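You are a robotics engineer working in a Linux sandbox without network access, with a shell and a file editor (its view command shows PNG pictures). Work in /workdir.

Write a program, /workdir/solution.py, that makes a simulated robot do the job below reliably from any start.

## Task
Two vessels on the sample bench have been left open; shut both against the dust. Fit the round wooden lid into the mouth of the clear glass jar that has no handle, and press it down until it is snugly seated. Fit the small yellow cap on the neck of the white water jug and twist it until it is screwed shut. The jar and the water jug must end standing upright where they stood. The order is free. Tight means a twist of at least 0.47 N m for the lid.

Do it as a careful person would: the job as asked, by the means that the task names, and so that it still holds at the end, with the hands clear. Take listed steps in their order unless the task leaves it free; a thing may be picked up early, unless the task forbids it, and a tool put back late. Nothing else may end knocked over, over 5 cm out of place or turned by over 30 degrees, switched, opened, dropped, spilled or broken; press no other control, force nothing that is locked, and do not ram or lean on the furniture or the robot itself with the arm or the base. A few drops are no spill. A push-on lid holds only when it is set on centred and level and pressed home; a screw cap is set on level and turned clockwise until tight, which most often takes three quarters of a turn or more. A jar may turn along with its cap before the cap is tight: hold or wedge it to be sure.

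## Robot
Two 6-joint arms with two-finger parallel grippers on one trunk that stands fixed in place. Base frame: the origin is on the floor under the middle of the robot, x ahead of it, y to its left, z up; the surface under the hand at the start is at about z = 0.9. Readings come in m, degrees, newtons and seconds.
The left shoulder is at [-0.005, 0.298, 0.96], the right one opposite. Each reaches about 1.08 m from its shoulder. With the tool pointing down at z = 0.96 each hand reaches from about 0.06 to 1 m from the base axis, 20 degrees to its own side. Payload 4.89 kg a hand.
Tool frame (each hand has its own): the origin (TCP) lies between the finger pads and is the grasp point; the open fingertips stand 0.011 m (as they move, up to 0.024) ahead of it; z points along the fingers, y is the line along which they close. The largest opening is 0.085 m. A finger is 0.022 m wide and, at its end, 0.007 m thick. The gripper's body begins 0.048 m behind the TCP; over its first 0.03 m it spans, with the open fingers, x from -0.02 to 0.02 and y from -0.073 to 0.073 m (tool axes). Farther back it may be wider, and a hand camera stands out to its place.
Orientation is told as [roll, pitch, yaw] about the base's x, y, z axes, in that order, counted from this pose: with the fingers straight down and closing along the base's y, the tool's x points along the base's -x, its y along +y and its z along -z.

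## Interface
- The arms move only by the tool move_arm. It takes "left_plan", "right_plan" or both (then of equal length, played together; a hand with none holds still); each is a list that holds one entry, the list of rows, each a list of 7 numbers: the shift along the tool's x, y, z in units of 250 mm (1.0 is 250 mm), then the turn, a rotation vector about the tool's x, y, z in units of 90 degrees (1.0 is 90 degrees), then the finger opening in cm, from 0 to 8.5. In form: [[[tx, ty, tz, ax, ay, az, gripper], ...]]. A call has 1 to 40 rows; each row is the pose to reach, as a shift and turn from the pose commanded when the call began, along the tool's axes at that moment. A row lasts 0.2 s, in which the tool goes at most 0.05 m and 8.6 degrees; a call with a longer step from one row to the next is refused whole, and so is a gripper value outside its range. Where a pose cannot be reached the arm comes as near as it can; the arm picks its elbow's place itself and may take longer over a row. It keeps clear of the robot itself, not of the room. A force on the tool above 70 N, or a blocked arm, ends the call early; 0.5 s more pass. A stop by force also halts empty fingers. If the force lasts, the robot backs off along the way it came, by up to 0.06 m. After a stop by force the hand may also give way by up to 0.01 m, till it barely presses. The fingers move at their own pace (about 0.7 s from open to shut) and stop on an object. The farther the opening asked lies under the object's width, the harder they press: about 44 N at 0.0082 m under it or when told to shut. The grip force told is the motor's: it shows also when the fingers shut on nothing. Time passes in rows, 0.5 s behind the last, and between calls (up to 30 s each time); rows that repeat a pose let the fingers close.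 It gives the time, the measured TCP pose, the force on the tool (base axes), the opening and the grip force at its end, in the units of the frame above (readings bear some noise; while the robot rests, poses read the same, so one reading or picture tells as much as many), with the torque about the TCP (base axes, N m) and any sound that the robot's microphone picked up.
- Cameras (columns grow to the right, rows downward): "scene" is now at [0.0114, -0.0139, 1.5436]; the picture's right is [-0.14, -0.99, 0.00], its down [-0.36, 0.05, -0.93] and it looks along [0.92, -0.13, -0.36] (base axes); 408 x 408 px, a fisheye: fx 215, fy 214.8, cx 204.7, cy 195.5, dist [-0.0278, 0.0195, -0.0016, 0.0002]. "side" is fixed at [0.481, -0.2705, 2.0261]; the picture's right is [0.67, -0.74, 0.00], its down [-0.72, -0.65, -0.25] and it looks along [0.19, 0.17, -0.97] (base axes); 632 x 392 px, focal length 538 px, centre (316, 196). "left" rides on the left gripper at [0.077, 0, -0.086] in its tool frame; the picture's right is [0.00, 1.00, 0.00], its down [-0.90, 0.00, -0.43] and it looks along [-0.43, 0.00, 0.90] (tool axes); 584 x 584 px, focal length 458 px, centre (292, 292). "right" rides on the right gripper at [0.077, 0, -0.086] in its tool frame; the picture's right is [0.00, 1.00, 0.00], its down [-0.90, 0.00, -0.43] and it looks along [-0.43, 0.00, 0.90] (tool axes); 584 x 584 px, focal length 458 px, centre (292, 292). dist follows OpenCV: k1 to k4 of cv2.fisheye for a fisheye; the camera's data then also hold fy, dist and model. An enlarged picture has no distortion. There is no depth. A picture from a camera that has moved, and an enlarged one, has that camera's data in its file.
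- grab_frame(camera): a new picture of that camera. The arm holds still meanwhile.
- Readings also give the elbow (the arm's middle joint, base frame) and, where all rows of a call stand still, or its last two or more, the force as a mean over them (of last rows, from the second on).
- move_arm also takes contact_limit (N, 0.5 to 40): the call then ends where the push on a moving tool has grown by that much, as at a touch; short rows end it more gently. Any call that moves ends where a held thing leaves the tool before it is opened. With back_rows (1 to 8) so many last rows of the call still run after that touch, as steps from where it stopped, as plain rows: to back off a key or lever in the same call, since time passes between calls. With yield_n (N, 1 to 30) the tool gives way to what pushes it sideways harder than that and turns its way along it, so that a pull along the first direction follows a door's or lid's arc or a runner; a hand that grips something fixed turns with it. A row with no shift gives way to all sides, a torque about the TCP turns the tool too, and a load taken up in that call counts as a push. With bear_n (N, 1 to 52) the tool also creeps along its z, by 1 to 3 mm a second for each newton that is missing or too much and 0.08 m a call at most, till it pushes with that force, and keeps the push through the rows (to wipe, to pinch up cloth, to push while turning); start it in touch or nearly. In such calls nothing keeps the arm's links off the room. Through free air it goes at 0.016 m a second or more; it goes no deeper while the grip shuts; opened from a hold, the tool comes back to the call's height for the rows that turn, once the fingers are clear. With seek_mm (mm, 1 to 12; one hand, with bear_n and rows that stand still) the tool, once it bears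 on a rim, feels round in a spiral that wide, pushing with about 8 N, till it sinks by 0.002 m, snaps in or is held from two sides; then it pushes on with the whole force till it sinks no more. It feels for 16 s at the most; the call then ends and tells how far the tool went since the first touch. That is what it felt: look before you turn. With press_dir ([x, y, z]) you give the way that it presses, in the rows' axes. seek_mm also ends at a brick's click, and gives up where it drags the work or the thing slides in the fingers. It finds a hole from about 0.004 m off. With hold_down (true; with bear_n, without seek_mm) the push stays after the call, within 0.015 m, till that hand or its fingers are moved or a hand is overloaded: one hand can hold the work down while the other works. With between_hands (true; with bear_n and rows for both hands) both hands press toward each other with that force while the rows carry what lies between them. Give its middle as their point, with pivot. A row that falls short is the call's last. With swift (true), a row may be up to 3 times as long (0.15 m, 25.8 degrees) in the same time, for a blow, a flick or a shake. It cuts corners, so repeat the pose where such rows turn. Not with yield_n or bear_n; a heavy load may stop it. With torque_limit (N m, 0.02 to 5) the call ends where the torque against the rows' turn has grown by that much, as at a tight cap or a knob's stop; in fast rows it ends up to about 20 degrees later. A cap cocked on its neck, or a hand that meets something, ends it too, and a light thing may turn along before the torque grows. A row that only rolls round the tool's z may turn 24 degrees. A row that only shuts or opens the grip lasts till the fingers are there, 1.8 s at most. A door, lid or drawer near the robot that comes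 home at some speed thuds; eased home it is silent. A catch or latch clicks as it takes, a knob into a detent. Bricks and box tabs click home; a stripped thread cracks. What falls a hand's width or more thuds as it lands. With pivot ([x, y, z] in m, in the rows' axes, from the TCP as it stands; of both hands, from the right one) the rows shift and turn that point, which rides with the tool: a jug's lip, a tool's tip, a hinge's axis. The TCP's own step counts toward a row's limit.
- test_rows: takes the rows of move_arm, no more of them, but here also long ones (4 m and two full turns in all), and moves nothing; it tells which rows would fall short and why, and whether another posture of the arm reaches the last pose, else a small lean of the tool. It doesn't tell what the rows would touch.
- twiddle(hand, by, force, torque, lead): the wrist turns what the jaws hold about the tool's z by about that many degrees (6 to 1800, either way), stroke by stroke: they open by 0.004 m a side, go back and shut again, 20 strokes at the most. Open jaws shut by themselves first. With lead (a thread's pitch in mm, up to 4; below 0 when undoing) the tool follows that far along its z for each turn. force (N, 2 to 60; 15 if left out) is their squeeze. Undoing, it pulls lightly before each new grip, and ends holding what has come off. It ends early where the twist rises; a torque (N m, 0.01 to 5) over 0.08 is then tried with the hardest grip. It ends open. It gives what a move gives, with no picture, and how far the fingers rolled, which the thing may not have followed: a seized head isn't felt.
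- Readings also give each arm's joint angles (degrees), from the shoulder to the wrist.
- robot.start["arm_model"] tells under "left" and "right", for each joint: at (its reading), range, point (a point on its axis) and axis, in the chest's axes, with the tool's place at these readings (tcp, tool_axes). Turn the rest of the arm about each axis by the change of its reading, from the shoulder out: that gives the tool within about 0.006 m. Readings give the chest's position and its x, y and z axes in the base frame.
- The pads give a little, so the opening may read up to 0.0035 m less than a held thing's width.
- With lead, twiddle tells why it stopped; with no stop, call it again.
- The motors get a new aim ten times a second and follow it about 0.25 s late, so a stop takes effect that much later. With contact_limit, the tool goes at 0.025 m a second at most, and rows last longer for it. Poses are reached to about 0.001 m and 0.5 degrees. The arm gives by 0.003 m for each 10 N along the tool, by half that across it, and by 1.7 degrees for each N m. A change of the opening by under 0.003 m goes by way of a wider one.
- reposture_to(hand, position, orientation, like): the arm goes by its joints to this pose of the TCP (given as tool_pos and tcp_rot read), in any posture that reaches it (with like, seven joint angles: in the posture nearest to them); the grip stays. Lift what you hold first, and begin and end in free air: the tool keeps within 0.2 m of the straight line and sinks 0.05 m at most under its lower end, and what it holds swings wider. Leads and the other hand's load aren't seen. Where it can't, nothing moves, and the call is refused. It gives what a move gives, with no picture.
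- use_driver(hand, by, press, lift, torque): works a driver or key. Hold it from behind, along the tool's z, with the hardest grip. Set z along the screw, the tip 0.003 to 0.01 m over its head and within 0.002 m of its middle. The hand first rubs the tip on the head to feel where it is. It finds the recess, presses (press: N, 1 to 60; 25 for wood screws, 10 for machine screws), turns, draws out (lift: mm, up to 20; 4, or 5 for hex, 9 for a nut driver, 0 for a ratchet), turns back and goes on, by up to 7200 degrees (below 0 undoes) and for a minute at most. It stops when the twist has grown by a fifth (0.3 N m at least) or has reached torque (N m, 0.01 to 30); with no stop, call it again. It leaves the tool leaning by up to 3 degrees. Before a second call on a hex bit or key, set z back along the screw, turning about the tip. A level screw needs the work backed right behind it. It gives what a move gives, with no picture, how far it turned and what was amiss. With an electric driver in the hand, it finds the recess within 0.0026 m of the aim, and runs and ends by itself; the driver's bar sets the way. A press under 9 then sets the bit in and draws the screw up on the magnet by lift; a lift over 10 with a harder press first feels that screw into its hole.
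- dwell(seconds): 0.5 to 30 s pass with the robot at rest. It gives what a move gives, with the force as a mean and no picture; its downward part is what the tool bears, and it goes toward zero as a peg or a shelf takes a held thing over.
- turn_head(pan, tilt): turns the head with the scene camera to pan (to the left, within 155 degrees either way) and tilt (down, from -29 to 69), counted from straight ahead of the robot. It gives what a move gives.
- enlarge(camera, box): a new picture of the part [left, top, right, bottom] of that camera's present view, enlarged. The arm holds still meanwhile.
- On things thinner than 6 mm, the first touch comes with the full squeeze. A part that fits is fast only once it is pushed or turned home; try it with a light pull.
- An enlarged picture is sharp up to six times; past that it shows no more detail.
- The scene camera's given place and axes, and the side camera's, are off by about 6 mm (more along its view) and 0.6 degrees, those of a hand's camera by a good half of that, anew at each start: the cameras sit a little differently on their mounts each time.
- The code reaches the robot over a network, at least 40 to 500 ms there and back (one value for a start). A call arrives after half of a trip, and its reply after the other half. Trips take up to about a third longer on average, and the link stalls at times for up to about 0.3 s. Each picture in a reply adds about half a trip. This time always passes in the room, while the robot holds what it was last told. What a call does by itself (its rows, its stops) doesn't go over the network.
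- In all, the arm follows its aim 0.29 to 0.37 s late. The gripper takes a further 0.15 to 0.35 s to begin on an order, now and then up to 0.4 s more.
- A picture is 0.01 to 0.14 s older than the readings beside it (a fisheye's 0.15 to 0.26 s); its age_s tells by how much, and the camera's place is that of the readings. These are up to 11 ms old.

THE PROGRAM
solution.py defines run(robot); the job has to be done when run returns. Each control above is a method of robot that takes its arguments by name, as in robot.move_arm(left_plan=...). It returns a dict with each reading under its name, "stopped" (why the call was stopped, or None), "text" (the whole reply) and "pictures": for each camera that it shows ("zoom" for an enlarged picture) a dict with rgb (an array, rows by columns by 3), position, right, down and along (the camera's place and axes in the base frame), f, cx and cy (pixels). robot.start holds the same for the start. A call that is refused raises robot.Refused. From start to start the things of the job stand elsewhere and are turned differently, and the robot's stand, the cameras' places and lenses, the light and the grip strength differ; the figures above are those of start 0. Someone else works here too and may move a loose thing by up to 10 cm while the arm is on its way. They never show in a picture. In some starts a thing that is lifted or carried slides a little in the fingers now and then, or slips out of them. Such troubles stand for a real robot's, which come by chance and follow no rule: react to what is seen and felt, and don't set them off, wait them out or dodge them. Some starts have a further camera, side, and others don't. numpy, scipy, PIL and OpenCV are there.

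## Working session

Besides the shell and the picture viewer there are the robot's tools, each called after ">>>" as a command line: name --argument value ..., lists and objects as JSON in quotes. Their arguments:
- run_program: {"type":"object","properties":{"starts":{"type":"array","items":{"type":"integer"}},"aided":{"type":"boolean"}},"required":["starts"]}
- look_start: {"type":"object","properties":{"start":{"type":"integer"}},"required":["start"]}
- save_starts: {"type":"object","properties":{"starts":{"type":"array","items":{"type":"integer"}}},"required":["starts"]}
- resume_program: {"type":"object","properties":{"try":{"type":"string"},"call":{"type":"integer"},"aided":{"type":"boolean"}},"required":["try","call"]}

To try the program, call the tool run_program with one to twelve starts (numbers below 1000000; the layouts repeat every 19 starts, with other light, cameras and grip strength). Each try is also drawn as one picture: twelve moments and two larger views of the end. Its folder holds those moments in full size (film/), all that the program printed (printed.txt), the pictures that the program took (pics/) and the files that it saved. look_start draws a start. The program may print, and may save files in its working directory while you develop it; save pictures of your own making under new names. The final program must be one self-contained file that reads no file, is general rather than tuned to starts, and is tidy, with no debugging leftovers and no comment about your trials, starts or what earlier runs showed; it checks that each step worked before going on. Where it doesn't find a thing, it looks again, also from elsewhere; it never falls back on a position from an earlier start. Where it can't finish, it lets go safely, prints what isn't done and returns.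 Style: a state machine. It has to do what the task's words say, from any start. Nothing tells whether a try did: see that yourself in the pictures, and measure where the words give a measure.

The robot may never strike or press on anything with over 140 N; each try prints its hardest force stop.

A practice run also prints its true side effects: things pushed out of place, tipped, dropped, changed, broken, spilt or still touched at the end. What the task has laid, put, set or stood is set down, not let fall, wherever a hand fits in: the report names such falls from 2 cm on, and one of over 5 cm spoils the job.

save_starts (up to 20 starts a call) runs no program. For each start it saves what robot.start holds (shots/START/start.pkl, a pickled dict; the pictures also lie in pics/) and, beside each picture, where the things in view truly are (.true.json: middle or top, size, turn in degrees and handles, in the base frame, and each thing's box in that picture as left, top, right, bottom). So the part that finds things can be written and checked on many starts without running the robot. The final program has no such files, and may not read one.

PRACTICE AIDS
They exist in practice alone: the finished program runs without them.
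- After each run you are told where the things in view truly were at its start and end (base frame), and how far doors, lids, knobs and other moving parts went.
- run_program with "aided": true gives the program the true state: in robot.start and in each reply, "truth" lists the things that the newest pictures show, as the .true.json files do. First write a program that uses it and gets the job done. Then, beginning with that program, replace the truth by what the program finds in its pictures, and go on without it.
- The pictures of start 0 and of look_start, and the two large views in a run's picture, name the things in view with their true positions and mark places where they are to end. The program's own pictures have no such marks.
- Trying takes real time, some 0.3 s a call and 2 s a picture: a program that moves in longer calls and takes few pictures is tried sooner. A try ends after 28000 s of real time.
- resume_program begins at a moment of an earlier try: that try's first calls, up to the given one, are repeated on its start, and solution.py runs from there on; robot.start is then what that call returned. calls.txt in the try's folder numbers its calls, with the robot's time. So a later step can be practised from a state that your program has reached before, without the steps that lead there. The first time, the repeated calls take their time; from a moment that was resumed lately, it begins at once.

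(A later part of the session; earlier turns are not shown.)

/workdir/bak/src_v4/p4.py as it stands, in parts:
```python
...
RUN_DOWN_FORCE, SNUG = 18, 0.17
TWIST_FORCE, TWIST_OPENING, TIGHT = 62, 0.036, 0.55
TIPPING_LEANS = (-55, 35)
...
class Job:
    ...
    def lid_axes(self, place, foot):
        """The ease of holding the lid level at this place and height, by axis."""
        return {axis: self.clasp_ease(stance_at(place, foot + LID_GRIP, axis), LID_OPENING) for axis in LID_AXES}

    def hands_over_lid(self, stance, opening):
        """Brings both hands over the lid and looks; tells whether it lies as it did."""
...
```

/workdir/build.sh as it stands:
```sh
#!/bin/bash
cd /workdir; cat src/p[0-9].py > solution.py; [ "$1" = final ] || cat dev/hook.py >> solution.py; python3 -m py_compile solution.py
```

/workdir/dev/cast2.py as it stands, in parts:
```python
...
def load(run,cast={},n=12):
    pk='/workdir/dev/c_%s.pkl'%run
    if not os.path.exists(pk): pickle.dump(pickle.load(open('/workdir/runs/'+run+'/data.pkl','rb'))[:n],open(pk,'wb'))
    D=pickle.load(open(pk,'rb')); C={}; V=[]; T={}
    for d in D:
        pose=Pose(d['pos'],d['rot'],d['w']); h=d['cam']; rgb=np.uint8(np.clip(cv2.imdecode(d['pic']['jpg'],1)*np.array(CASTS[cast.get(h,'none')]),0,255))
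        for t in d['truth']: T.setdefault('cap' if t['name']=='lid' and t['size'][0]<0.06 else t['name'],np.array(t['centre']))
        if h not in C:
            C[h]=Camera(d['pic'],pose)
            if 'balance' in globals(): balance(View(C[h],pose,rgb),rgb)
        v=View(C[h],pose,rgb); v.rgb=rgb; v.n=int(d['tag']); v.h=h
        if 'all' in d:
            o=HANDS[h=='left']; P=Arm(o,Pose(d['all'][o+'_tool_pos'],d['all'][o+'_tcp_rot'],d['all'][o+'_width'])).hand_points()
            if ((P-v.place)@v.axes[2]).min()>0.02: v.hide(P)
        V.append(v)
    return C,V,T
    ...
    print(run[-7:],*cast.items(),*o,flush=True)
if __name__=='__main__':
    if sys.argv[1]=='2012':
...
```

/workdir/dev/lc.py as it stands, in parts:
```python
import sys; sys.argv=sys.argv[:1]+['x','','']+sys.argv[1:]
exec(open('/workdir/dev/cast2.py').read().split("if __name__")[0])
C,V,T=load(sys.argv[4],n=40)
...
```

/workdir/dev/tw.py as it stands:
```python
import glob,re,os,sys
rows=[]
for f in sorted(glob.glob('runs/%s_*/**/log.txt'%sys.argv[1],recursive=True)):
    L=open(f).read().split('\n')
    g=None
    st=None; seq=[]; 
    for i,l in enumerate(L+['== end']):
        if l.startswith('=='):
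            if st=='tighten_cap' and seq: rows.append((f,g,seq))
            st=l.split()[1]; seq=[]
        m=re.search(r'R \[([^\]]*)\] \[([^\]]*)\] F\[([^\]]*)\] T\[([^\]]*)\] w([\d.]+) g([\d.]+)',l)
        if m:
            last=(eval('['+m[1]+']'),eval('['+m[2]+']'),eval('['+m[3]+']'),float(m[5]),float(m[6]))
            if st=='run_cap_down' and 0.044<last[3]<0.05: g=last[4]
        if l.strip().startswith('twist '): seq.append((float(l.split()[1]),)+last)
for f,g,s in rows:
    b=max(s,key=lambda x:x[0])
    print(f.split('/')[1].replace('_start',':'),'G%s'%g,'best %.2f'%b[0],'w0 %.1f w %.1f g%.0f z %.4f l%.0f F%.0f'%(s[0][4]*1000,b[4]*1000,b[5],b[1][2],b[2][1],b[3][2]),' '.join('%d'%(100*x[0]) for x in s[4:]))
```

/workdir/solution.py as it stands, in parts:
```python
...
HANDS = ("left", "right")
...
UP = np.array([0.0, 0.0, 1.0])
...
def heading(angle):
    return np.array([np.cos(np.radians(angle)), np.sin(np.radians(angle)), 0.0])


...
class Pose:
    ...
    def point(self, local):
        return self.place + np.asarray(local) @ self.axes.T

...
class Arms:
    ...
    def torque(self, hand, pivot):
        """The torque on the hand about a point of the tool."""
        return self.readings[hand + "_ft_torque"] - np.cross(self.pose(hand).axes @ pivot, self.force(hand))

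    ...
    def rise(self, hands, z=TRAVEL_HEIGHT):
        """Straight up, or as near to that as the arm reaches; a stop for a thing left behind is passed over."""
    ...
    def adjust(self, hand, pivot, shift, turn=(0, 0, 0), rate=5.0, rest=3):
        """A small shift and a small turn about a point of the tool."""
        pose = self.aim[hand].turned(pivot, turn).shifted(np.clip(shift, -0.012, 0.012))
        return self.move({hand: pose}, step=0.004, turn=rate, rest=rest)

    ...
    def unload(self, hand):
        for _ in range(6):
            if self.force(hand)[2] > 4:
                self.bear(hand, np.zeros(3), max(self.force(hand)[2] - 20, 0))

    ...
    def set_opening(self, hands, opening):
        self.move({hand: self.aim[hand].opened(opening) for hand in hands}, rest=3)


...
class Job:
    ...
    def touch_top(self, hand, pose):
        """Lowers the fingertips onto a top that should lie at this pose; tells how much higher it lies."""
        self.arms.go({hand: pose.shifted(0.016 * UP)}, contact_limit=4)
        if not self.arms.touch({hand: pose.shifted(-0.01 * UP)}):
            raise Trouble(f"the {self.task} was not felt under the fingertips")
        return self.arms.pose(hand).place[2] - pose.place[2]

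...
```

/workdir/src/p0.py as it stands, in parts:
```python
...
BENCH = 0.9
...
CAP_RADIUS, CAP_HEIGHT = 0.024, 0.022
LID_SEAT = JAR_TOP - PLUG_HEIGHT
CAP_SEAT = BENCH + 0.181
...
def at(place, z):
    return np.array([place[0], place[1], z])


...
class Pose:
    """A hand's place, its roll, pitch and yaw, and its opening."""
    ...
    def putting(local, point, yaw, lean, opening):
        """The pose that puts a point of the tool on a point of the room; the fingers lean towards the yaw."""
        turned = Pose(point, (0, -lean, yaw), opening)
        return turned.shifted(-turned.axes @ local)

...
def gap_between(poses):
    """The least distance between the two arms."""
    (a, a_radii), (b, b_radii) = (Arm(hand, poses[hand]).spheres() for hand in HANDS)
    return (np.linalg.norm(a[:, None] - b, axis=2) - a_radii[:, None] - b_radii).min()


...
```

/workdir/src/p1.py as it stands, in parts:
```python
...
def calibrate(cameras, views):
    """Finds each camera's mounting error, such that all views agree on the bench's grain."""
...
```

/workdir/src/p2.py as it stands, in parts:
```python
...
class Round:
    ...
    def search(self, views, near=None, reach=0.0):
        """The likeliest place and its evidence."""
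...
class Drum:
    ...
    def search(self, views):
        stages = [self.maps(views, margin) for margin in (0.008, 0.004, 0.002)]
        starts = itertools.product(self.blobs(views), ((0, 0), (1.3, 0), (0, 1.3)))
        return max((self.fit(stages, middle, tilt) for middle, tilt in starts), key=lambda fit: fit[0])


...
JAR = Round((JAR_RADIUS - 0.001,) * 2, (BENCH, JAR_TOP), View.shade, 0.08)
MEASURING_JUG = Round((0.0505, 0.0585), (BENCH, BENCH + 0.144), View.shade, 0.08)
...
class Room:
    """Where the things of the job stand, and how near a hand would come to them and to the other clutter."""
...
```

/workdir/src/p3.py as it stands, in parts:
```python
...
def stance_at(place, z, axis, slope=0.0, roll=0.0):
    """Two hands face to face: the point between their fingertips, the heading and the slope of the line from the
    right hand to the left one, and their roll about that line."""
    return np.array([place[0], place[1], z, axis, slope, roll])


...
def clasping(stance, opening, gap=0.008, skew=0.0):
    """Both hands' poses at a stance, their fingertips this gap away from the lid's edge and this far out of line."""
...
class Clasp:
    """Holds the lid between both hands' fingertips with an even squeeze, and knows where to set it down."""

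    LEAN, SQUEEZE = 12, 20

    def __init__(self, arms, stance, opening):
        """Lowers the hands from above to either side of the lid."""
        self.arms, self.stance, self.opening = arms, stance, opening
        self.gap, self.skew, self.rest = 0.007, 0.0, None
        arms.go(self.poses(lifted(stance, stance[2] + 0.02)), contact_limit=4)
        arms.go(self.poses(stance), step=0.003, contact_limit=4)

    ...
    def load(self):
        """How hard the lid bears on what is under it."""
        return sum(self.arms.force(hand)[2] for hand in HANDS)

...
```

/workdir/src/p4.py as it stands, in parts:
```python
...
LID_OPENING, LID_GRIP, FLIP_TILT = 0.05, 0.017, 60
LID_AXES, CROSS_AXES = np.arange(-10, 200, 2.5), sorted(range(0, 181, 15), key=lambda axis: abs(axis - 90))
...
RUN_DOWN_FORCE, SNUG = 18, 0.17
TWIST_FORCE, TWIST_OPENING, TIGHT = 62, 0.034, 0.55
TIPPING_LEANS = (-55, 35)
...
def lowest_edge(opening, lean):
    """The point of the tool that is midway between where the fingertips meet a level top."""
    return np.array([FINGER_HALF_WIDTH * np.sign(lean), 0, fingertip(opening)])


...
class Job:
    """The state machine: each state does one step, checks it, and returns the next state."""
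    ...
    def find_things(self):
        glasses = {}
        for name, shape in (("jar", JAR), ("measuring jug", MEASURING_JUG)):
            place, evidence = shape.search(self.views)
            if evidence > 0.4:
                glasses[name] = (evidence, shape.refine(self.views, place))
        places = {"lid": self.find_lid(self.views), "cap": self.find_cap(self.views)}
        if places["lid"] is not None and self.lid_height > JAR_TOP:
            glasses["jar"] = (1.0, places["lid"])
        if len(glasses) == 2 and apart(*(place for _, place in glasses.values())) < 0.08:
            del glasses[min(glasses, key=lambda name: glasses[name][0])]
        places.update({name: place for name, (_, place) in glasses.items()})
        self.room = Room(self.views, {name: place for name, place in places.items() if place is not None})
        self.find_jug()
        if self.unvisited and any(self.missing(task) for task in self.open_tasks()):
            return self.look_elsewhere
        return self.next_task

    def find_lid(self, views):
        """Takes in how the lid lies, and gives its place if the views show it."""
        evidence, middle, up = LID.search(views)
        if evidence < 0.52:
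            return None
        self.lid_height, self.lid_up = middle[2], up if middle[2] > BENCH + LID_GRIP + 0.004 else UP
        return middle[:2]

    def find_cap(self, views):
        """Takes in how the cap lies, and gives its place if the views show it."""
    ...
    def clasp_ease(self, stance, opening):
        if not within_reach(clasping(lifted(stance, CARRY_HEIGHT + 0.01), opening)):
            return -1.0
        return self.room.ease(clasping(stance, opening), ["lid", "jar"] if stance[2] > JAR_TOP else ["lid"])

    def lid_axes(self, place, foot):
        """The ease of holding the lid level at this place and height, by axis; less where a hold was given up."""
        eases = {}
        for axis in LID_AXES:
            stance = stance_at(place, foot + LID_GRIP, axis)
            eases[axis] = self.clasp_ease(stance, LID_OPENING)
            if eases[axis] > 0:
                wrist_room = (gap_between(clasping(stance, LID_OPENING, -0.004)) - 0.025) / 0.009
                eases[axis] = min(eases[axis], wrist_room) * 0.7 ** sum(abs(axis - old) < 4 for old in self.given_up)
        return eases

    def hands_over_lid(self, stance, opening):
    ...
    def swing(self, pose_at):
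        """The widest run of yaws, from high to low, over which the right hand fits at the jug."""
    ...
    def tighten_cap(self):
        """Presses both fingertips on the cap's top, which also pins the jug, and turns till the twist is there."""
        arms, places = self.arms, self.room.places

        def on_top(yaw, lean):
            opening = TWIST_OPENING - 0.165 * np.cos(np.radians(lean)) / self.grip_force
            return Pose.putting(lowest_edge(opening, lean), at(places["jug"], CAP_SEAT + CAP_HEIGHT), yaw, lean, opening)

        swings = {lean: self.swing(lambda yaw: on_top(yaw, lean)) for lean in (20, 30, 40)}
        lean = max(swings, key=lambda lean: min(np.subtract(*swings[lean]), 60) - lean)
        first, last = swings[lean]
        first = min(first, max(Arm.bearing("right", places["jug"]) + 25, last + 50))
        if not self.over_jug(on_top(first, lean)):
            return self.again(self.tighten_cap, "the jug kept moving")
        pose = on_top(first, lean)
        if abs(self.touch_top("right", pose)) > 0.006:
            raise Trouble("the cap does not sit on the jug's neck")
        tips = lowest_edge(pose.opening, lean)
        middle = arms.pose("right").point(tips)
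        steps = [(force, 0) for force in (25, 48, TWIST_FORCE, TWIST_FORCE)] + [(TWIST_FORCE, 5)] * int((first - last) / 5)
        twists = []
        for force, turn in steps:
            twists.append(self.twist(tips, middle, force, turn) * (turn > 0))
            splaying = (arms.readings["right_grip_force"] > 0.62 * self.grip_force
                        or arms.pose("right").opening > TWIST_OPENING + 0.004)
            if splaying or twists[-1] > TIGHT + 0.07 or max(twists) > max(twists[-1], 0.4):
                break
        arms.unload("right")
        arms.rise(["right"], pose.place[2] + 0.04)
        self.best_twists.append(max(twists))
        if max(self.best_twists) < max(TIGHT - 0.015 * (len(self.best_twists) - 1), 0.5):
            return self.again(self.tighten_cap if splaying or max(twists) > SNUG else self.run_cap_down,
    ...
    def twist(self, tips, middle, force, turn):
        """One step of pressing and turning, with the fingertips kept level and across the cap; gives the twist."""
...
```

```bash
cd /workdir && python3 - <<'E'
p='src/p4.py'; s=open(p).read()
def rep(a,b):
    global s
    assert s.count(a)==1,a
    s=s.replace(a,b)
rep('''        eases = {}
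        for axis in LID_AXES:
            stance = stance_at(place, foot + LID_GRIP, axis)
            eases[axis] = self.clasp_ease(stance, LID_OPENING)
            if eases[axis] > 0:
                wrist_room = (gap_between(clasping(stance, LID_OPENING, -0.004)) - 0.025) / 0.009
                eases[axis] = min(eases[axis], wrist_room) * 0.7 ** sum(abs(axis - old) < 4 for old in self.given_up)
        return eases
''','''        return {axis: self.clasp_ease(stance_at(place, foot + LID_GRIP, axis), LID_OPENING)
                * 0.7 ** sum(abs(axis - old) < 4 for old in self.given_up) for axis in LID_AXES}
''')
rep('''for lean in (20, 30, 40)}
        lean = max(swings, key=lambda lean: min(np.subtract(*swings[lean]), 60) - lean)
''','''for lean in (33, 40, 26, 20)}
        lean = max(swings, key=lambda lean: min(np.subtract(*swings[lean]), 35))
''')
rep('''        steps = [(force, 0) for force in (25, 48, TWIST_FORCE, TWIST_FORCE)] + [(TWIST_FORCE, 5)] * int((first - last) / 5)
        twists = []
        for force, turn in steps:
''','''        pressing, twists = [(force, 0) for force in (25, 48, TWIST_FORCE, TWIST_FORCE)], []
        for force, turn in pressing + [(TWIST_FORCE, 5)] * int((first - last) / 5):
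''')
rep('''            twists.append(self.twist(tips, middle, force, turn) * (turn > 0))
''','''            twist = self.twist(tips, middle, force, turn)
            twists.append(twist if turn else 0.0)
''')
open(p,'w').write(s)
p='src/p3.py'; s=open(p).read()
rep("LEAN, SQUEEZE = 12, 20","LEAN, SQUEEZE = 13.5, 20")
open(p,'w').write(s)
E
./build.sh; cat > dev/ease.py <<'E'
import sys,glob,re,pickle
exec(open('/workdir/dev/cast2.py').read().split("if __name__")[0])
import os
for run in sys.argv[1:]:
    C,V,T=load(run,n=10); os.remove('/workdir/dev/c_%s.pkl'%run); S=V[:8]; calibrate(list(C.values()),S)
    j=Job.__new__(Job); j.given_up=[]; P={}
    for n,s in (('jar',JAR),('measuring jug',MEASURING_JUG)):
        p,e=s.search(S)
        if e>0.4: P[n]=p
    P['lid']=j.find_lid(S); P['cap']=j.find_cap(S)
    m=re.search(r'search hollow \S+ \[([^\]]*)\]',open('/workdir/runs/%s/log.txt'%run).read()); P['jug']=np.array(m[1].split(),float)
    j.room=Room(V,P); o=[]
    for L in (12,13.5):
        Clasp.LEAN=L; a,b=j.lid_axes(P['lid'],BENCH),j.lid_axes(P['jar'],LID_SEAT); ax=max(a,key=lambda x:a[x]+0.1*b[x])
        o.append('a%g %.2f jar %.2f'%(ax,a[ax],max(b.values())))
    def on_top(yaw,lean): return Pose.putting(lowest_edge(0.03,lean),at(P['jug'],CAP_SEAT+CAP_HEIGHT),yaw,lean,0.03)
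    print(run[-4:],*o,[int(np.subtract(*j.swing(lambda y:on_top(y,l)))) for l in (33,40,26,20)],sep=' | ',flush=True)
E
(python3 dev/ease.py $(ls runs | grep 053_) > /tmp/e1.txt 2>&1 &) ; python3 dev/ease.py $(ls runs | grep -E '054_start11[0-35-8]') 055_start114 > /tmp/e2.txt 2>&1; sleep 25; cat /tmp/e1.txt /tmp/e2.txt
```

```text
t100 | a2.5 0.19 jar 1.00 | a2.5 0.18 jar 1.00 | [110, 110, 110, 110]
t101 | a7.5 0.89 jar 1.00 | a10 0.84 jar 1.00 | [110, 110, 110, 110]
t102 | a170 1.00 jar 1.00 | a170 1.00 jar 1.00 | [110, 110, 110, 110]
t103 | a10 0.95 jar 1.00 | a12.5 0.91 jar 1.00 | [100, 110, 70, 0]
t104 | a5 1.00 jar 1.00 | a7.5 1.00 jar 1.00 | [110, 110, 110, 110]
t105 | a7.5 0.46 jar 1.00 | a7.5 0.44 jar 1.00 | [110, 110, 110, 110]
t106 | a10 0.70 jar 1.00 | a12.5 0.70 jar 1.00 | [110, 110, 110, 110]
t107 | a167.5 1.00 jar 1.00 | a170 1.00 jar 1.00 | [110, 110, 110, 110]
t108 | a10 1.00 jar 1.00 | a10 0.89 jar 1.00 | [110, 110, 110, 110]
t109 | a10 0.90 jar 1.00 | a10 0.87 jar 1.00 | [110, 110, 110, 90]
t110 | a10 0.89 jar 1.00 | a10 0.92 jar 1.00 | [110, 110, 110, 110]
t111 | a10 1.00 jar 1.00 | a10 0.93 jar 1.00 | [110, 110, 110, 110]
t112 | a12.5 0.90 jar 1.00 | a12.5 0.79 jar 1.00 | [110, 110, 110, 110]
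t113 | a10 0.72 jar 1.00 | a12.5 0.70 jar 1.00 | [110, 110, 110, 110]
t115 | a10 0.95 jar 1.00 | a12.5 0.90 jar 1.00 | [110, 110, 110, 110]
t116 | a7.5 1.00 jar 1.00 | a7.5 0.99 jar 1.00 | [110, 110, 110, 110]
t117 | a-5 0.66 jar 1.00 | a-5 0.72 jar 1.00 | [110, 110, 110, 110]
t118 | a17.5 0.26 jar 1.00 | a17.5 0.24 jar 1.00 | [110, 110, 110, 110]
t114 | a10 0.93 jar 1.00 | a10 0.83 jar 1.00 | [110, 110, 110, 110]
```

>>> run_program --starts '[2017,114,2005,2002,2011,2019,2022,2037]'

```text
start 2017: the program ran to its end; ended at 331 s after 163 calls; force stops 0; side effects: none; picture: runs/066_start2017/film.png
truly, at the start (base frame, m): sample jar middle [0.51, 0.047, 0.982], turned 90.0 degrees; deionised water jug middle [0.521, -0.095, 0.999], turned -17.0 degrees; measuring jug middle [0.53, -0.343, 0.972], turned -70.0 degrees; lid middle [0.49, -0.2, 0.911], turned 90.0 degrees; lid middle [0.53, 0.16, 0.913], turned 90.0 degrees; sponge middle [0.49, 0.3, 0.916]
truly, at the end (base frame, m): sample jar middle [0.51, 0.047, 0.982], turned 90.0 degrees; deionised water jug middle [0.52, -0.096, 0.999], turned -22.0 degrees; measuring jug middle [0.53, -0.343, 0.972], turned -70.0 degrees; lid middle [0.52, -0.096, 1.091], turned -148.0 degrees; sponge middle [0.49, 0.3, 0.916]; lid middle [0.51, 0.047, 1.068], turned 89.0 degrees; sample scale tare button middle [0.666, 0.31, 0.964], slid to -0.0 (shut 0.0, open 0.002)
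truly, parts that move: sample scale tare button slides from 0 (shut) to 2 (open) mm: -0 at the start, -0 to -0 on the way, -0 at the end; left sample bench drawer slides from 0 (shut) to 415 (open) mm: 0 at the start, 0 to 0 on the way, 0 at the end; right sample bench drawer slides from 0 (shut) to 415 (open) mm: 0 at the start, 0 to 0 on the way, 0 at the end
survey#0 grasp_lid#22 seat_lid#38 <#49 snap> (top -0.4) grasp_cap#65 set_cap#76 run_cap_down#79 tighten_cap#117 (top -1.8) 
AGAIN its twist came to only 0.50 N m tighten_cap#134 (top -1.8) 
AGAIN its twist came to only 0.50 N m tighten_cap#148 (top -1.8) The jar is shut.
The jug is shut.
twists [-0.29, 0.6, 0.5] cpu 24

start 114: the program ran to its end; ended at 293 s after 131 calls; force stops 0; side effects: none; picture: runs/066_start114/film.png
truly, at the start (base frame, m): sample jar middle [0.599, 0.01, 0.982], turned 109.0 degrees; deionised water jug middle [0.853, -0.358, 0.999], turned -86.0 degrees; lid middle [0.58, 0.16, 0.913], turned 90.0 degrees; measuring jug middle [0.624, -0.42, 0.972], turned -70.0 degrees; lid middle [0.54, -0.2, 0.911], turned 90.0 degrees; sponge middle [0.54, 0.3, 0.916]
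truly, at the end (base frame, m): sample jar middle [0.599, 0.01, 0.982], turned 109.0 degrees; deionised water jug middle [0.855, -0.36, 0.999], turned -91.0 degrees; sponge middle [0.54, 0.3, 0.916]; measuring jug middle [0.624, -0.42, 0.972], turned -70.0 degrees
truly, parts that move: sample scale tare button slides from 0 (shut) to 2 (open) mm: -0 at the start, -0 to -0 on the way, -0 at the end; bottom left reference sample cabinet drawer slides from 0 (shut) to 125 (open) mm: 0 at the start, 0 to 0 on the way, 0 at the end; analyser hood turns from 0 (shut) to 95 (open) degrees: -0 at the start, -0 to -0 on the way, -0 at the end; left sample bench drawer slides from 0 (shut) to 415 (open) mm: 0 at the start, 0 to 0 on the way, 0 at the end; right sample bench drawer slides from 0 (shut) to 415 (open) mm: 0 at the start, 0 to 0 on the way, 0 at the end
survey#0 grasp_lid#18 seat_lid#34 (top -0.5) <#53 snap> grasp_cap#61 set_cap#72 (seek) run_cap_down#76 tighten_cap#114 (top -1.7) The jar is shut.
The jug is shut.
twists [0.4, 0.61, 0.54] cpu 20

start 2005: the program ran to its end; ended at 513 s after 226 calls; force stops 0; side effects: none; picture: runs/066_start2005/film.png
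truly, at the start (base frame, m): sample jar middle [0.434, 0.115, 0.982], turned -148.0 degrees; deionised water jug middle [0.704, -0.157, 0.999], turned -40.0 degrees; measuring jug middle [0.53, -0.29, 0.972], turned -70.0 degrees; lid middle [0.53, 0.26, 0.913], turned 90.0 degrees; lid middle [0.49, -0.1, 0.911], turned 90.0 degrees
truly, at the end (base frame, m): sample jar middle [0.434, 0.115, 0.982], turned -148.0 degrees; deionised water jug middle [0.704, -0.158, 0.999], turned -43.0 degrees; lid middle [0.434, 0.114, 1.068], turned 88.0 degrees; measuring jug middle [0.53, -0.29, 0.972], turned -70.0 degrees; sponge middle [0.49, 0.4, 0.916]; lid middle [0.704, -0.158, 1.091], turned -135.0 degrees
truly, parts that move: sample scale tare button slides from 0 (shut) to 2 (open) mm: -0 at the start, -0 to -0 on the way, -0 at the end; analyser hood turns from 0 (shut) to 95 (open) degrees: -0 at the start, -0 to -0 on the way, -0 at the end; left sample bench drawer slides from 0 (shut) to 415 (open) mm: 0 at the start, 0 to 0 on the way, 0 at the end; right sample bench drawer slides from 0 (shut) to 415 (open) mm: 0 at the start, 0 to 0 on the way, 0 at the end
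survey#0 grasp_lid#18 seat_lid#34 <#45 snap> (top -0.5) grasp_cap#61 set_cap#72 run_cap_down#75 tighten_cap#113 (top -2.0) 
AGAIN its twist came to only 0.46 N m tighten_cap#130 (top -2.0) 
AGAIN its twist came to only 0.48 N m tighten_cap#146 (top -1.9) 
AGAIN its twist came to only 0.48 N m tighten_cap#161 (top -2.0) 
AGAIN its twist came to only 0.48 N m tighten_cap#179 (top -1.9) 
AGAIN its twist came to only 0.48 N m tighten_cap#195 (top -1.8) 
AGAIN its twist came to only 0.48 N m tighten_cap#209 (top -2.1) The jar is shut.
The jug is shut.
twists [0.5, 0.51, 0.41] cpu 21

start 2002: the program ran to its end; ended at 448 s after 208 calls; force stops 0; side effects: none; picture: runs/066_start2002/film.png
truly, at the start (base frame, m): sample jar middle [0.447, -0.01, 0.982], turned 78.0 degrees; deionised water jug middle [0.588, -0.229, 0.999], turned 81.0 degrees; measuring jug middle [0.579, -0.42, 0.972], turned -70.0 degrees; lid middle [0.48, 0.16, 0.913], turned 90.0 degrees; lid middle [0.44, -0.2, 0.911], turned 90.0 degrees; sponge middle [0.44, 0.3, 0.916]; sample scale tare button middle [0.616, 0.31, 0.964], slid to -0.0 (shut 0.0, open 0.002)
truly, at the end (base frame, m): sample jar middle [0.447, -0.01, 0.982], turned 78.0 degrees; deionised water jug middle [0.588, -0.23, 0.999], turned 79.0 degrees; lid middle [0.588, -0.23, 1.091], turned -86.0 degrees; sponge middle [0.44, 0.3, 0.916]; measuring jug middle [0.579, -0.42, 0.972], turned -70.0 degrees; sample scale tare button middle [0.616, 0.31, 0.964], slid to -0.0 (shut 0.0, open 0.002); lid middle [0.447, -0.01, 1.068], turned 92.0 degrees
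truly, parts that move: sample scale tare button slides from 0 (shut) to 2 (open) mm: -0 at the start, -0 to -0 on the way, -0 at the end; left sample bench drawer slides from 0 (shut) to 415 (open) mm: 0 at the start, 0 to 0 on the way, 0 at the end; right sample bench drawer slides from 0 (shut) to 415 (open) mm: 0 at the start, 0 to 0 on the way, 0 at the end
survey#0 grasp_lid#17 seat_lid#33 <#44 snap> (top -0.2) grasp_cap#61 <#69 thud> 
TROUBLE the cap is not in the fingers survey#69 grasp_cap#86 
AGAIN the cap could not be taken the right way up park_cap#93 turn_cap_over#98 
TROUBLE the cap is not in the fingers survey#115 look_elsewhere#129 grasp_cap#140 set_cap#151 run_cap_down#154 tighten_cap#192 (top -2.2) The jar is shut.
The jug is shut.
twists [-0.28, 0.46, 0.62] cpu 58

start 2011: the program ran to its end; ended at 311 s after 132 calls; force stops 0; side effects: none; picture: runs/066_start2011/film.png
truly, at the start (base frame, m): sample jar middle [0.548, 0.027, 0.982], turned -52.0 degrees; deionised water jug middle [0.828, -0.25, 0.999], turned -127.0 degrees; lid middle [0.53, 0.21, 0.913], turned 90.0 degrees; lid middle [0.49, -0.15, 0.911], turned 90.0 degrees; sponge middle [0.49, 0.35, 0.916]; measuring jug middle [0.53, -0.418, 0.972], turned -70.0 degrees; rubber stamp middle [0.73, 0.083, 0.939], turned -90.0 degrees
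truly, at the end (base frame, m): sample jar middle [0.548, 0.027, 0.982], turned -52.0 degrees; deionised water jug middle [0.828, -0.25, 0.999], turned -131.0 degrees; measuring jug middle [0.53, -0.418, 0.972], turned -70.0 degrees; sponge middle [0.49, 0.35, 0.916]; lid middle [0.548, 0.027, 1.068], turned 90.0 degrees
truly, parts that move: sample scale tare button slides from 0 (shut) to 2 (open) mm: -0 at the start, -0 to -0 on the way, -0 at the end; left sample bench drawer slides from 0 (shut) to 415 (open) mm: 0 at the start, 0 to 0 on the way, 0 at the end; right sample bench drawer slides from 0 (shut) to 415 (open) mm: 0 at the start, 0 to 0 on the way, 0 at the end
survey#0 grasp_lid#18 seat_lid#35 <#46 snap> (top -0.3) grasp_cap#62 set_cap#73 (seek) run_cap_down#77 tighten_cap#115 (top -2.1) The jar is shut.
The jug is shut.
twists [0.48, 0.57, 0.47] cpu 21

start 2019: the program ran to its end; ended at 309 s after 133 calls; force stops 0; side effects: none; picture: runs/066_start2019/film.png
truly, at the start (base frame, m): sample jar middle [0.519, 0.08, 0.982], turned 161.0 degrees; deionised water jug middle [0.786, -0.257, 0.999], turned -44.0 degrees; lid middle [0.58, 0.21, 0.913], turned 90.0 degrees; measuring jug middle [0.58, -0.335, 0.972], turned -70.0 degrees
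truly, at the end (base frame, m): sample jar middle [0.519, 0.08, 0.982], turned 161.0 degrees; deionised water jug middle [0.786, -0.258, 0.999], turned -45.0 degrees; measuring jug middle [0.58, -0.335, 0.972], turned -70.0 degrees; lid middle [0.519, 0.08, 1.067], turned 97.0 degrees; sponge middle [0.54, 0.35, 0.916]
truly, parts that move: sample scale tare button slides from 0 (shut) to 2 (open) mm: -0 at the start, -0 to -0 on the way, -0 at the end; spray bottle trigger turns from 0 (shut) to 20 (open) degrees: -0 at the start, -0 to -0 on the way, -0 at the end; left sample bench drawer slides from 0 (shut) to 415 (open) mm: 0 at the start, 0 to 0 on the way, 0 at the end; right sample bench drawer slides from 0 (shut) to 415 (open) mm: 0 at the start, 0 to 0 on the way, 0 at the end; analyser hood turns from 0 (shut) to 95 (open) degrees: -0 at the start, -0 to -0 on the way, -0 at the end
survey#0 grasp_lid#18 seat_lid#34 (top -0.6) <#52 snap> grasp_cap#60 set_cap#71 (seek) run_cap_down#75 tighten_cap#113 (top -1.8) The jar is shut.
The jug is shut.
twists [0.54, 0.57, 0.66] cpu 20

start 2022: the program ran to its end; ended at 268 s after 133 calls; force stops 0; side effects: none; picture: runs/066_start2022/film.png
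truly, at the start (base frame, m): sample jar middle [0.555, 0.002, 0.982], turned 161.0 degrees; deionised water jug middle [0.889, -0.098, 0.999], turned -3.0 degrees; lid middle [0.53, 0.26, 0.913], turned 90.0 degrees; measuring jug middle [0.53, -0.252, 0.972], turned -70.0 degrees; sponge middle [0.49, 0.4, 0.916]; lid middle [0.49, -0.1, 0.911], turned 90.0 degrees; sample scale tare button middle [0.666, 0.41, 0.964], slid to -0.0 (shut 0.0, open 0.002); rubber stamp middle [0.73, 0.249, 0.939], turned -90.0 degrees; ink pad middle [0.71, 0.109, 0.908], turned -90.0 degrees
truly, at the end (base frame, m): sample jar middle [0.555, 0.003, 0.982], turned 162.0 degrees; deionised water jug middle [0.888, -0.098, 0.999], turned -7.0 degrees; measuring jug middle [0.53, -0.252, 0.972], turned -70.0 degrees; sponge middle [0.49, 0.4, 0.916]; sample scale tare button middle [0.666, 0.41, 0.964], slid to -0.0 (shut 0.0, open 0.002); lid middle [0.555, 0.002, 1.068], turned 92.0 degrees
truly, parts that move: sample scale tare button slides from 0 (shut) to 2 (open) mm: -0 at the start, -0 to -0 on the way, -0 at the end; spray bottle trigger turns from 0 (shut) to 20 (open) degrees: -0 at the start, -0 to -0 on the way, -0 at the end; analyser hood turns from 0 (shut) to 95 (open) degrees: -0 at the start, -0 to -0 on the way, -0 at the end; left sample bench drawer slides from 0 (shut) to 415 (open) mm: 0 at the start, 0 to 0 on the way, 0 at the end; right sample bench drawer slides from 0 (shut) to 415 (open) mm: 0 at the start, 0 to 0 on the way, 0 at the end
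survey#0 grasp_lid#18 seat_lid#35 <#45 snap> (top -0.4) grasp_cap#61 set_cap#72 run_cap_down#75 tighten_cap#114 (top -1.9) The jar is shut.
The jug is shut.
twists [0.43, 0.57, 0.52] cpu 22

start 2037: the program ran to its end; ended at 298 s after 130 calls; force stops 0; side effects: none; picture: runs/066_start2037/film.png
truly, at the start (base frame, m): sample jar middle [0.634, 0.173, 0.982], turned 170.0 degrees; deionised water jug middle [0.704, -0.102, 0.999], turned 76.0 degrees; lid middle [0.44, -0.1, 0.911], turned 90.0 degrees; measuring jug middle [0.615, -0.32, 0.972], turned -70.0 degrees; lid middle [0.48, 0.26, 0.913], turned 90.0 degrees
truly, at the end (base frame, m): sample jar middle [0.634, 0.173, 0.982], turned 170.0 degrees; deionised water jug middle [0.704, -0.103, 0.999], turned 70.0 degrees; sponge middle [0.44, 0.4, 0.916]; measuring jug middle [0.615, -0.32, 0.972], turned -70.0 degrees; lid middle [0.634, 0.173, 1.067], turned 86.0 degrees
truly, parts that move: spray bottle trigger turns from 0 (shut) to 20 (open) degrees: -0 at the start, -0 to -0 on the way, -0 at the end; sample scale tare button slides from 0 (shut) to 2 (open) mm: -0 at the start, -0 to -0 on the way, -0 at the end; analyser hood turns from 0 (shut) to 95 (open) degrees: -0 at the start, -0 to -0 on the way, -0 at the end; left sample bench drawer slides from 0 (shut) to 415 (open) mm: 0 at the start, 0 to 0 on the way, 0 at the end; right sample bench drawer slides from 0 (shut) to 415 (open) mm: 0 at the start, 0 to 0 on the way, 0 at the end
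survey#0 grasp_lid#18 seat_lid#34 (top -0.5) <#52 snap> grasp_cap#60 set_cap#71 run_cap_down#74 tighten_cap#113 (top -1.9) The jar is shut.
The jug is shut.
twists [-0.34, 0.54, 0.7] cpu 19
```

```bash
cd /workdir && python3 dev/tw.py 066; sed -n '/== tighten_cap #130/,/== tighten_cap #161/p' runs/066_start2005/log.txt | grep -v -e search -e '  twist' | cut -c1-125 | sed 's/  #//' | sed -n '4,13p;22,31p'
```

```text
066:114 G28.6 best 0.61 w0 29.9 w 31.5 g11 z 1.1257 l-36 F60 40 61 54
066:2002 G22.5 best 0.62 w0 28.8 w 31.5 g11 z 1.1258 l-35 F61 46 62
066:2005 G27.5 best 0.46 w0 29.6 w 31.2 g10 z 1.1259 l-36 F61 32 46 40
066:2005 G27.5 best 0.48 w0 29.7 w 31.1 g10 z 1.1258 l-36 F60 32 48 42
066:2005 G27.5 best 0.45 w0 29.1 w 31.4 g11 z 1.1259 l-35 F60 45 40
066:2005 G27.5 best 0.41 w0 29.8 w 32.4 g11 z 1.1251 l-36 F59 27 39 41 36
066:2005 G27.5 best 0.44 w0 29.3 w 31.0 g10 z 1.1257 l-36 F61 40 44 38
066:2005 G27.5 best 0.44 w0 29.5 w 32.1 g11 z 1.1255 l-36 F59 44 38
066:2005 G27.5 best 0.51 w0 29.9 w 31.3 g10 z 1.1255 l-36 F62 41 50 51 41
066:2011 G24.6 best 0.57 w0 28.7 w 31.1 g10 z 1.1255 l-36 F60 48 56 47
066:2017 G27.2 best 0.50 w0 29.7 w 31.0 g9 z 1.1255 l-36 F61 41 43 50 41
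066:2017 G27.2 best 0.43 w0 31.4 w 32.4 g12 z 1.1252 l-35 F59 43 40
066:2017 G27.2 best 0.60 w0 30.1 w 31.4 g12 z 1.1259 l-36 F61 60 50
066:2019 G37.6 best 0.66 w0 31.0 w 32.3 g9 z 1.1257 l-36 F60 41 54 56 66
066:2022 G42.6 best 0.57 w0 31.5 w 32.7 g11 z 1.1256 l-36 F63 43 56 52
066:2037 G32.5 best 0.70 w0 30.8 w 31.9 g11 z 1.1259 l-35 F60 54 70
133 t316 R [0.701, -0.16, 1.1452] [0.2, -32.9, 47.0] F[0.2, -0.4, 0.0] T[0.01, -0.01, -0.01] w0.0287 g0.1 
134 t320 R [0.7003, -0.1608, 1.1273] [0.1, -32.9, 47.0] F[-0.7, -0.1, 0.9] T[0.02, 0.01, 0.03] w0.0292 g0.6 ['stopped in r
(top -2.0)
135 t323 R [0.7001, -0.161, 1.1266] [-0.3, -33.8, 47.3] F[-2.0, -0.2, 21.6] T[0.11, 0.04, -0.02] w0.0297 g1.8 
136 t325 R [0.6991, -0.1609, 1.1262] [-0.8, -34.9, 47.6] F[2.2, 1.7, 44.9] T[0.29, -0.06, -0.32] w0.0303 g5.5 
137 t328 R [0.6991, -0.1611, 1.126] [-0.6, -35.2, 47.8] F[1.1, 1.0, 58.2] T[0.26, -0.15, -0.21] w0.0303 g5.4 
138 t329 R [0.6993, -0.161, 1.1259] [-0.5, -35.2, 47.9] F[-2.5, 0.2, 60.9] T[0.2, -0.1, -0.32] w0.0311 g9.8 
139 t332 R [0.699, -0.1606, 1.1258] [-0.5, -35.8, 44.4] F[-0.3, 1.8, 64.1] T[0.1, -0.33, 0.33] w0.0311 g9.0 
140 t333 R [0.6996, -0.1595, 1.1258] [-0.5, -35.6, 40.0] F[3.4, 2.5, 60.5] T[-0.08, -0.57, 0.48] w0.0311 g9.6 
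141 t335 R [0.7015, -0.1597, 1.1255] [0.3, -36.0, 34.2] F[4.4, 1.4, 59.2] T[-0.12, -0.53, 0.41] w0.0313 g9.7 
147 t347 R [0.701, -0.1606, 1.1695] [0.2, -32.8, 46.8] F[0.0, -0.5, 0.7] T[-0.03, 0.0, 0.02] w0.0615 g0.0 
148 look right
149 t350 R [0.7007, -0.1615, 1.1446] [0.0, -33.0, 47.2] F[-0.1, 0.1, 0.2] T[-0.01, 0.01, -0.03] w0.0288 g0.0 
150 t354 R [0.6995, -0.1601, 1.1274] [0.0, -33.0, 47.2] F[0.2, 0.3, 1.2] T[0.01, 0.01, 0.01] w0.0288 g0.1 ['stopped in row
(top -1.9)
151 t356 R [0.6994, -0.1602, 1.1267] [-0.3, -33.7, 47.4] F[-2.3, -0.8, 19.3] T[0.1, 0.04, -0.03] w0.0291 g1.3 
152 t359 R [0.6988, -0.16, 1.1262] [-0.8, -34.4, 47.6] F[-1.3, 1.2, 41.9] T[0.21, -0.01, -0.06] w0.0299 g5.8 
153 t361 R [0.6986, -0.1605, 1.1258] [-0.6, -35.4, 47.8] F[2.8, 2.2, 57.3] T[0.36, -0.18, -0.29] w0.0308 g8.0 
154 t363 R [0.6986, -0.1607, 1.1258] [-0.3, -35.5, 47.8] F[0.5, 1.0, 64.7] T[0.25, -0.22, -0.16] w0.0308 g7.7 
155 t365 R [0.6984, -0.1594, 1.1259] [-0.7, -35.3, 44.4] F[0.5, 4.0, 60.0] T[0.15, -0.4, 0.46] w0.0314 g10.8 
```

```bash
cd /workdir && cat > dev/tw_exp.py <<'E'


YAW=47; G=27.5
VARIANTS=[(33,0.034,4),(33,0.037,4),(27,0.036,4),(33,0.037,0)]*2
def tw(j,tips,middle,force,turn,k):
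    arms=j.arms; pose=arms.pose("right"); across=heading(pose.angles[2]+90)
    shift=((arms.force("right")-force*UP)*(0.0002,0.0002,0.0005)+0.6*((middle-pose.point(tips))@across)*across)
    roll=k*arms.torque('right',tips)@heading(pose.angles[2]) if k else -0.7*pose.angles[0]
    arms.adjust("right",tips,shift,(roll,0,-turn),rate=3,rest=0 if turn else 2)
    T=arms.torque('right',tips)
    return T[2],T@heading(arms.pose('right').angles[2])
def run(robot):
    if not {'left','right'}<={*(robot.start.get('pictures') or {})}:
        robot.start['pictures']={h:robot.grab_frame(camera=h)['pictures'][h] for h in HANDS}
    j=Job(robot); arms=j.arms; j.task='cap'
    def st(): return '%.0f/%.0f'%(arms.pose('right').opening*1000,arms.readings['right_grip_force'])
    for v in VARIANTS:
        lean,W,k=v
        op=W-0.165*np.cos(np.radians(lean))/G
        arms.rise(['right'],1.16); arms.set_opening(['right'],0.06)
        P=[t['centre'] for t in robot.grab_frame(camera='right')['truth'] if t['name']=='lid' and t['size'][0]<0.06][0]
        pose=Pose.putting(lowest_edge(op,lean),at(P,CAP_SEAT+CAP_HEIGHT),YAW,lean,op)
        j.touch_top('right',pose); tips=lowest_edge(op,lean); middle=arms.pose('right').point(tips); o=[]
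        for f,turn in [(25,0),(48,0),(62,0),(62,0)]+[(62,5)]*7:
            t,h=tw(j,tips,middle,f,turn,k)
            if turn: o.append('%d(%d)'%(t*100,h*100))
            if arms.readings['right_grip_force']>0.62*G or arms.pose('right').opening>W+0.004: break
        d=arms.pose('right').point(tips)-P
        print(v,*o,st(),'roll %.1f'%arms.pose('right').angles[0],'off',np.round(d[:2]*1000,1))
        arms.unload('right')
    arms.rise(['right'])
E
cat src/p[0-9].py dev/tw_exp.py > solution.py; python3 -m py_compile solution.py
```

```text
(no output)
```

>>> resume_program --try "066_start2005" --call 130 --aided true

```text
start 2005: the program ran to its end; ended at 621 s after 148 calls; force stops 0; side effects: none; picture: runs/067_start2005/film.png
truly, at the start (base frame, m): sample jar middle [0.434, 0.115, 0.982], turned -148.0 degrees; deionised water jug middle [0.704, -0.157, 0.999], turned -40.0 degrees; measuring jug middle [0.53, -0.29, 0.972], turned -70.0 degrees; lid middle [0.53, 0.26, 0.913], turned 90.0 degrees; lid middle [0.49, -0.1, 0.911], turned 90.0 degrees
truly, at the end (base frame, m): sample jar middle [0.434, 0.115, 0.982], turned -148.0 degrees; deionised water jug middle [0.703, -0.159, 0.999], turned -45.0 degrees; lid middle [0.703, -0.159, 1.091], turned -138.0 degrees; measuring jug middle [0.53, -0.29, 0.972], turned -70.0 degrees; lid middle [0.434, 0.114, 1.068], turned 88.0 degrees; analyser plug middle [0.989, -0.34, 1.06], turned 90.0 degrees; sponge middle [0.49, 0.4, 0.916]; ink pad middle [0.71, 0.07, 0.908], turned -90.0 degrees; analyser cord middle [0.867, -0.388, 0.944]; sample scale tare button middle [0.666, 0.41, 0.964], slid to -0.0 (shut 0.0, open 0.002); rubber stamp middle [0.73, 0.21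, 0.939], turned -90.0 degrees
truly, parts that move: analyser hood turns from 0 (shut) to 95 (open) degrees: -0 at the start, -0 to -0 on the way, -0 at the end; left sample bench drawer slides from 0 (shut) to 415 (open) mm: 0 at the start, 0 to 0 on the way, 0 at the end; right sample bench drawer slides from 0 (shut) to 415 (open) mm: 0 at the start, 0 to 0 on the way, 0 at the end; sample scale tare button slides from 0 (shut) to 2 (open) mm: -0 at the start, -0 to -0 on the way, -0 at the end; spray bottle trigger turns from 0 (shut) to 20 (open) degrees: -0 at the start, -0 to -0 on the way, -0 at the end
(33, 0.034, 4) 50(-34) 35(-37) 39(-49) 35(-64) 32(-69) 31(-78) 28(-83) 33/8 roll -14.2 off [9.2 3.2]
(33, 0.037, 4) 32(-6) 23(-13) 27(-18) 35(-31) 37/18 roll -0.6 off [4.  1.8]
(27, 0.036, 4) 32(0) 31(-2) 32(-8) 34(-13) 39/19 roll 0.9 off [4.1 1.4]
(33, 0.037, 0) 55(-28) 57(-38) 47(-43) 44(-46) 43(-49) 34(-42) 37(-52) 36/13 roll -0.1 off [9.1 1.2]
(33, 0.034, 4) 46/2 roll -0.3 off [0.2 1. ]
(33, 0.037, 4) 48(-40) 51(-32) 46(-53) 39(-69) 31(-85) 34(-87) 25(-85) 36/10 roll -16.1 off [10.8  2.8]
(27, 0.036, 4) 47(-33) 53(-44) 35(-67) 27(-84) 26(-85) 27(-83) 16(-80) 35/12 roll -18.9 off [10.9  2. ]
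(33, 0.037, 0) 49(-38) 48(-47) 48(-43) 53(-58) 43(-51) 38(-50) 20(-50) 38/13 roll 0.3 off [10.4  0.3]
```

```bash
cd /workdir && python3 - <<'E'
p='src/p4.py'; s=open(p).read()
def rep(a,b):
    global s
    assert s.count(a)==1,a
    s=s.replace(a,b)
rep("62, 0.034, 0.55","62, 0.036, 0.55")
rep('''        swings = {lean: self.swing(lambda yaw: on_top(yaw, lean)) for lean in (33, 40, 26, 20)}
''','''        leans = (32, 40, 20) if len(self.best_twists) % 3 == 2 else (20, 30, 40)
        swings = {lean: self.swing(lambda yaw: on_top(yaw, lean)) for lean in leans}
''')
rep('''        """Presses both fingertips on the cap's top, which also pins the jug, and turns till the twist is there."""
''','''        """Presses both fingertips on the cap's top, which also pins the jug, and turns till the twist is there.
        A steep hand gives the most twist; a leaning one, used on every third go, is less apt to splay."""
''')
open(p,'w').write(s)
E
./build.sh; sed -n '/def tighten_cap/,/def twist/p' src/p4.py
```

```text
    def tighten_cap(self):
        """Presses both fingertips on the cap's top, which also pins the jug, and turns till the twist is there.
        A steep hand gives the most twist; a leaning one, used on every third go, is less apt to splay."""
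        arms, places = self.arms, self.room.places

        def on_top(yaw, lean):
            opening = TWIST_OPENING - 0.165 * np.cos(np.radians(lean)) / self.grip_force
            return Pose.putting(lowest_edge(opening, lean), at(places["jug"], CAP_SEAT + CAP_HEIGHT), yaw, lean, opening)

        leans = (32, 40, 20) if len(self.best_twists) % 3 == 2 else (20, 30, 40)
        swings = {lean: self.swing(lambda yaw: on_top(yaw, lean)) for lean in leans}
        lean = max(swings, key=lambda lean: min(np.subtract(*swings[lean]), 35))
        first, last = swings[lean]
        first = min(first, max(Arm.bearing("right", places["jug"]) + 25, last + 50))
        if not self.over_jug(on_top(first, lean)):
            return self.again(self.tighten_cap, "the jug kept moving")
        pose = on_top(first, lean)
        if abs(self.touch_top("right", pose)) > 0.006:
            raise Trouble("the cap does not sit on the jug's neck")
        tips = lowest_edge(pose.opening, lean)
        middle = arms.pose("right").point(tips)
        pressing, twists = [(force, 0) for force in (25, 48, TWIST_FORCE, TWIST_FORCE)], []
        for force, turn in pressing + [(TWIST_FORCE, 5)] * int((first - last) / 5):
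            twist = self.twist(tips, middle, force, turn)
            twists.append(twist if turn else 0.0)
            splaying = (arms.readings["right_grip_force"] > 0.62 * self.grip_force
                        or arms.pose("right").opening > TWIST_OPENING + 0.004)
            if splaying or twists[-1] > TIGHT + 0.07 or max(twists) > max(twists[-1], 0.4):
                break
        arms.unload("right")
        arms.rise(["right"], pose.place[2] + 0.04)
        self.best_twists.append(max(twists))
        if max(self.best_twists) < max(TIGHT - 0.015 * (len(self.best_twists) - 1), 0.5):
            return self.again(self.tighten_cap if splaying or max(twists) > SNUG else self.run_cap_down,
                              f"its twist came to only {max(self.best_twists):.2f} N m")
        self.done.add("cap")
        return self.next_task

    def twist(self, tips, middle, force, turn):
```

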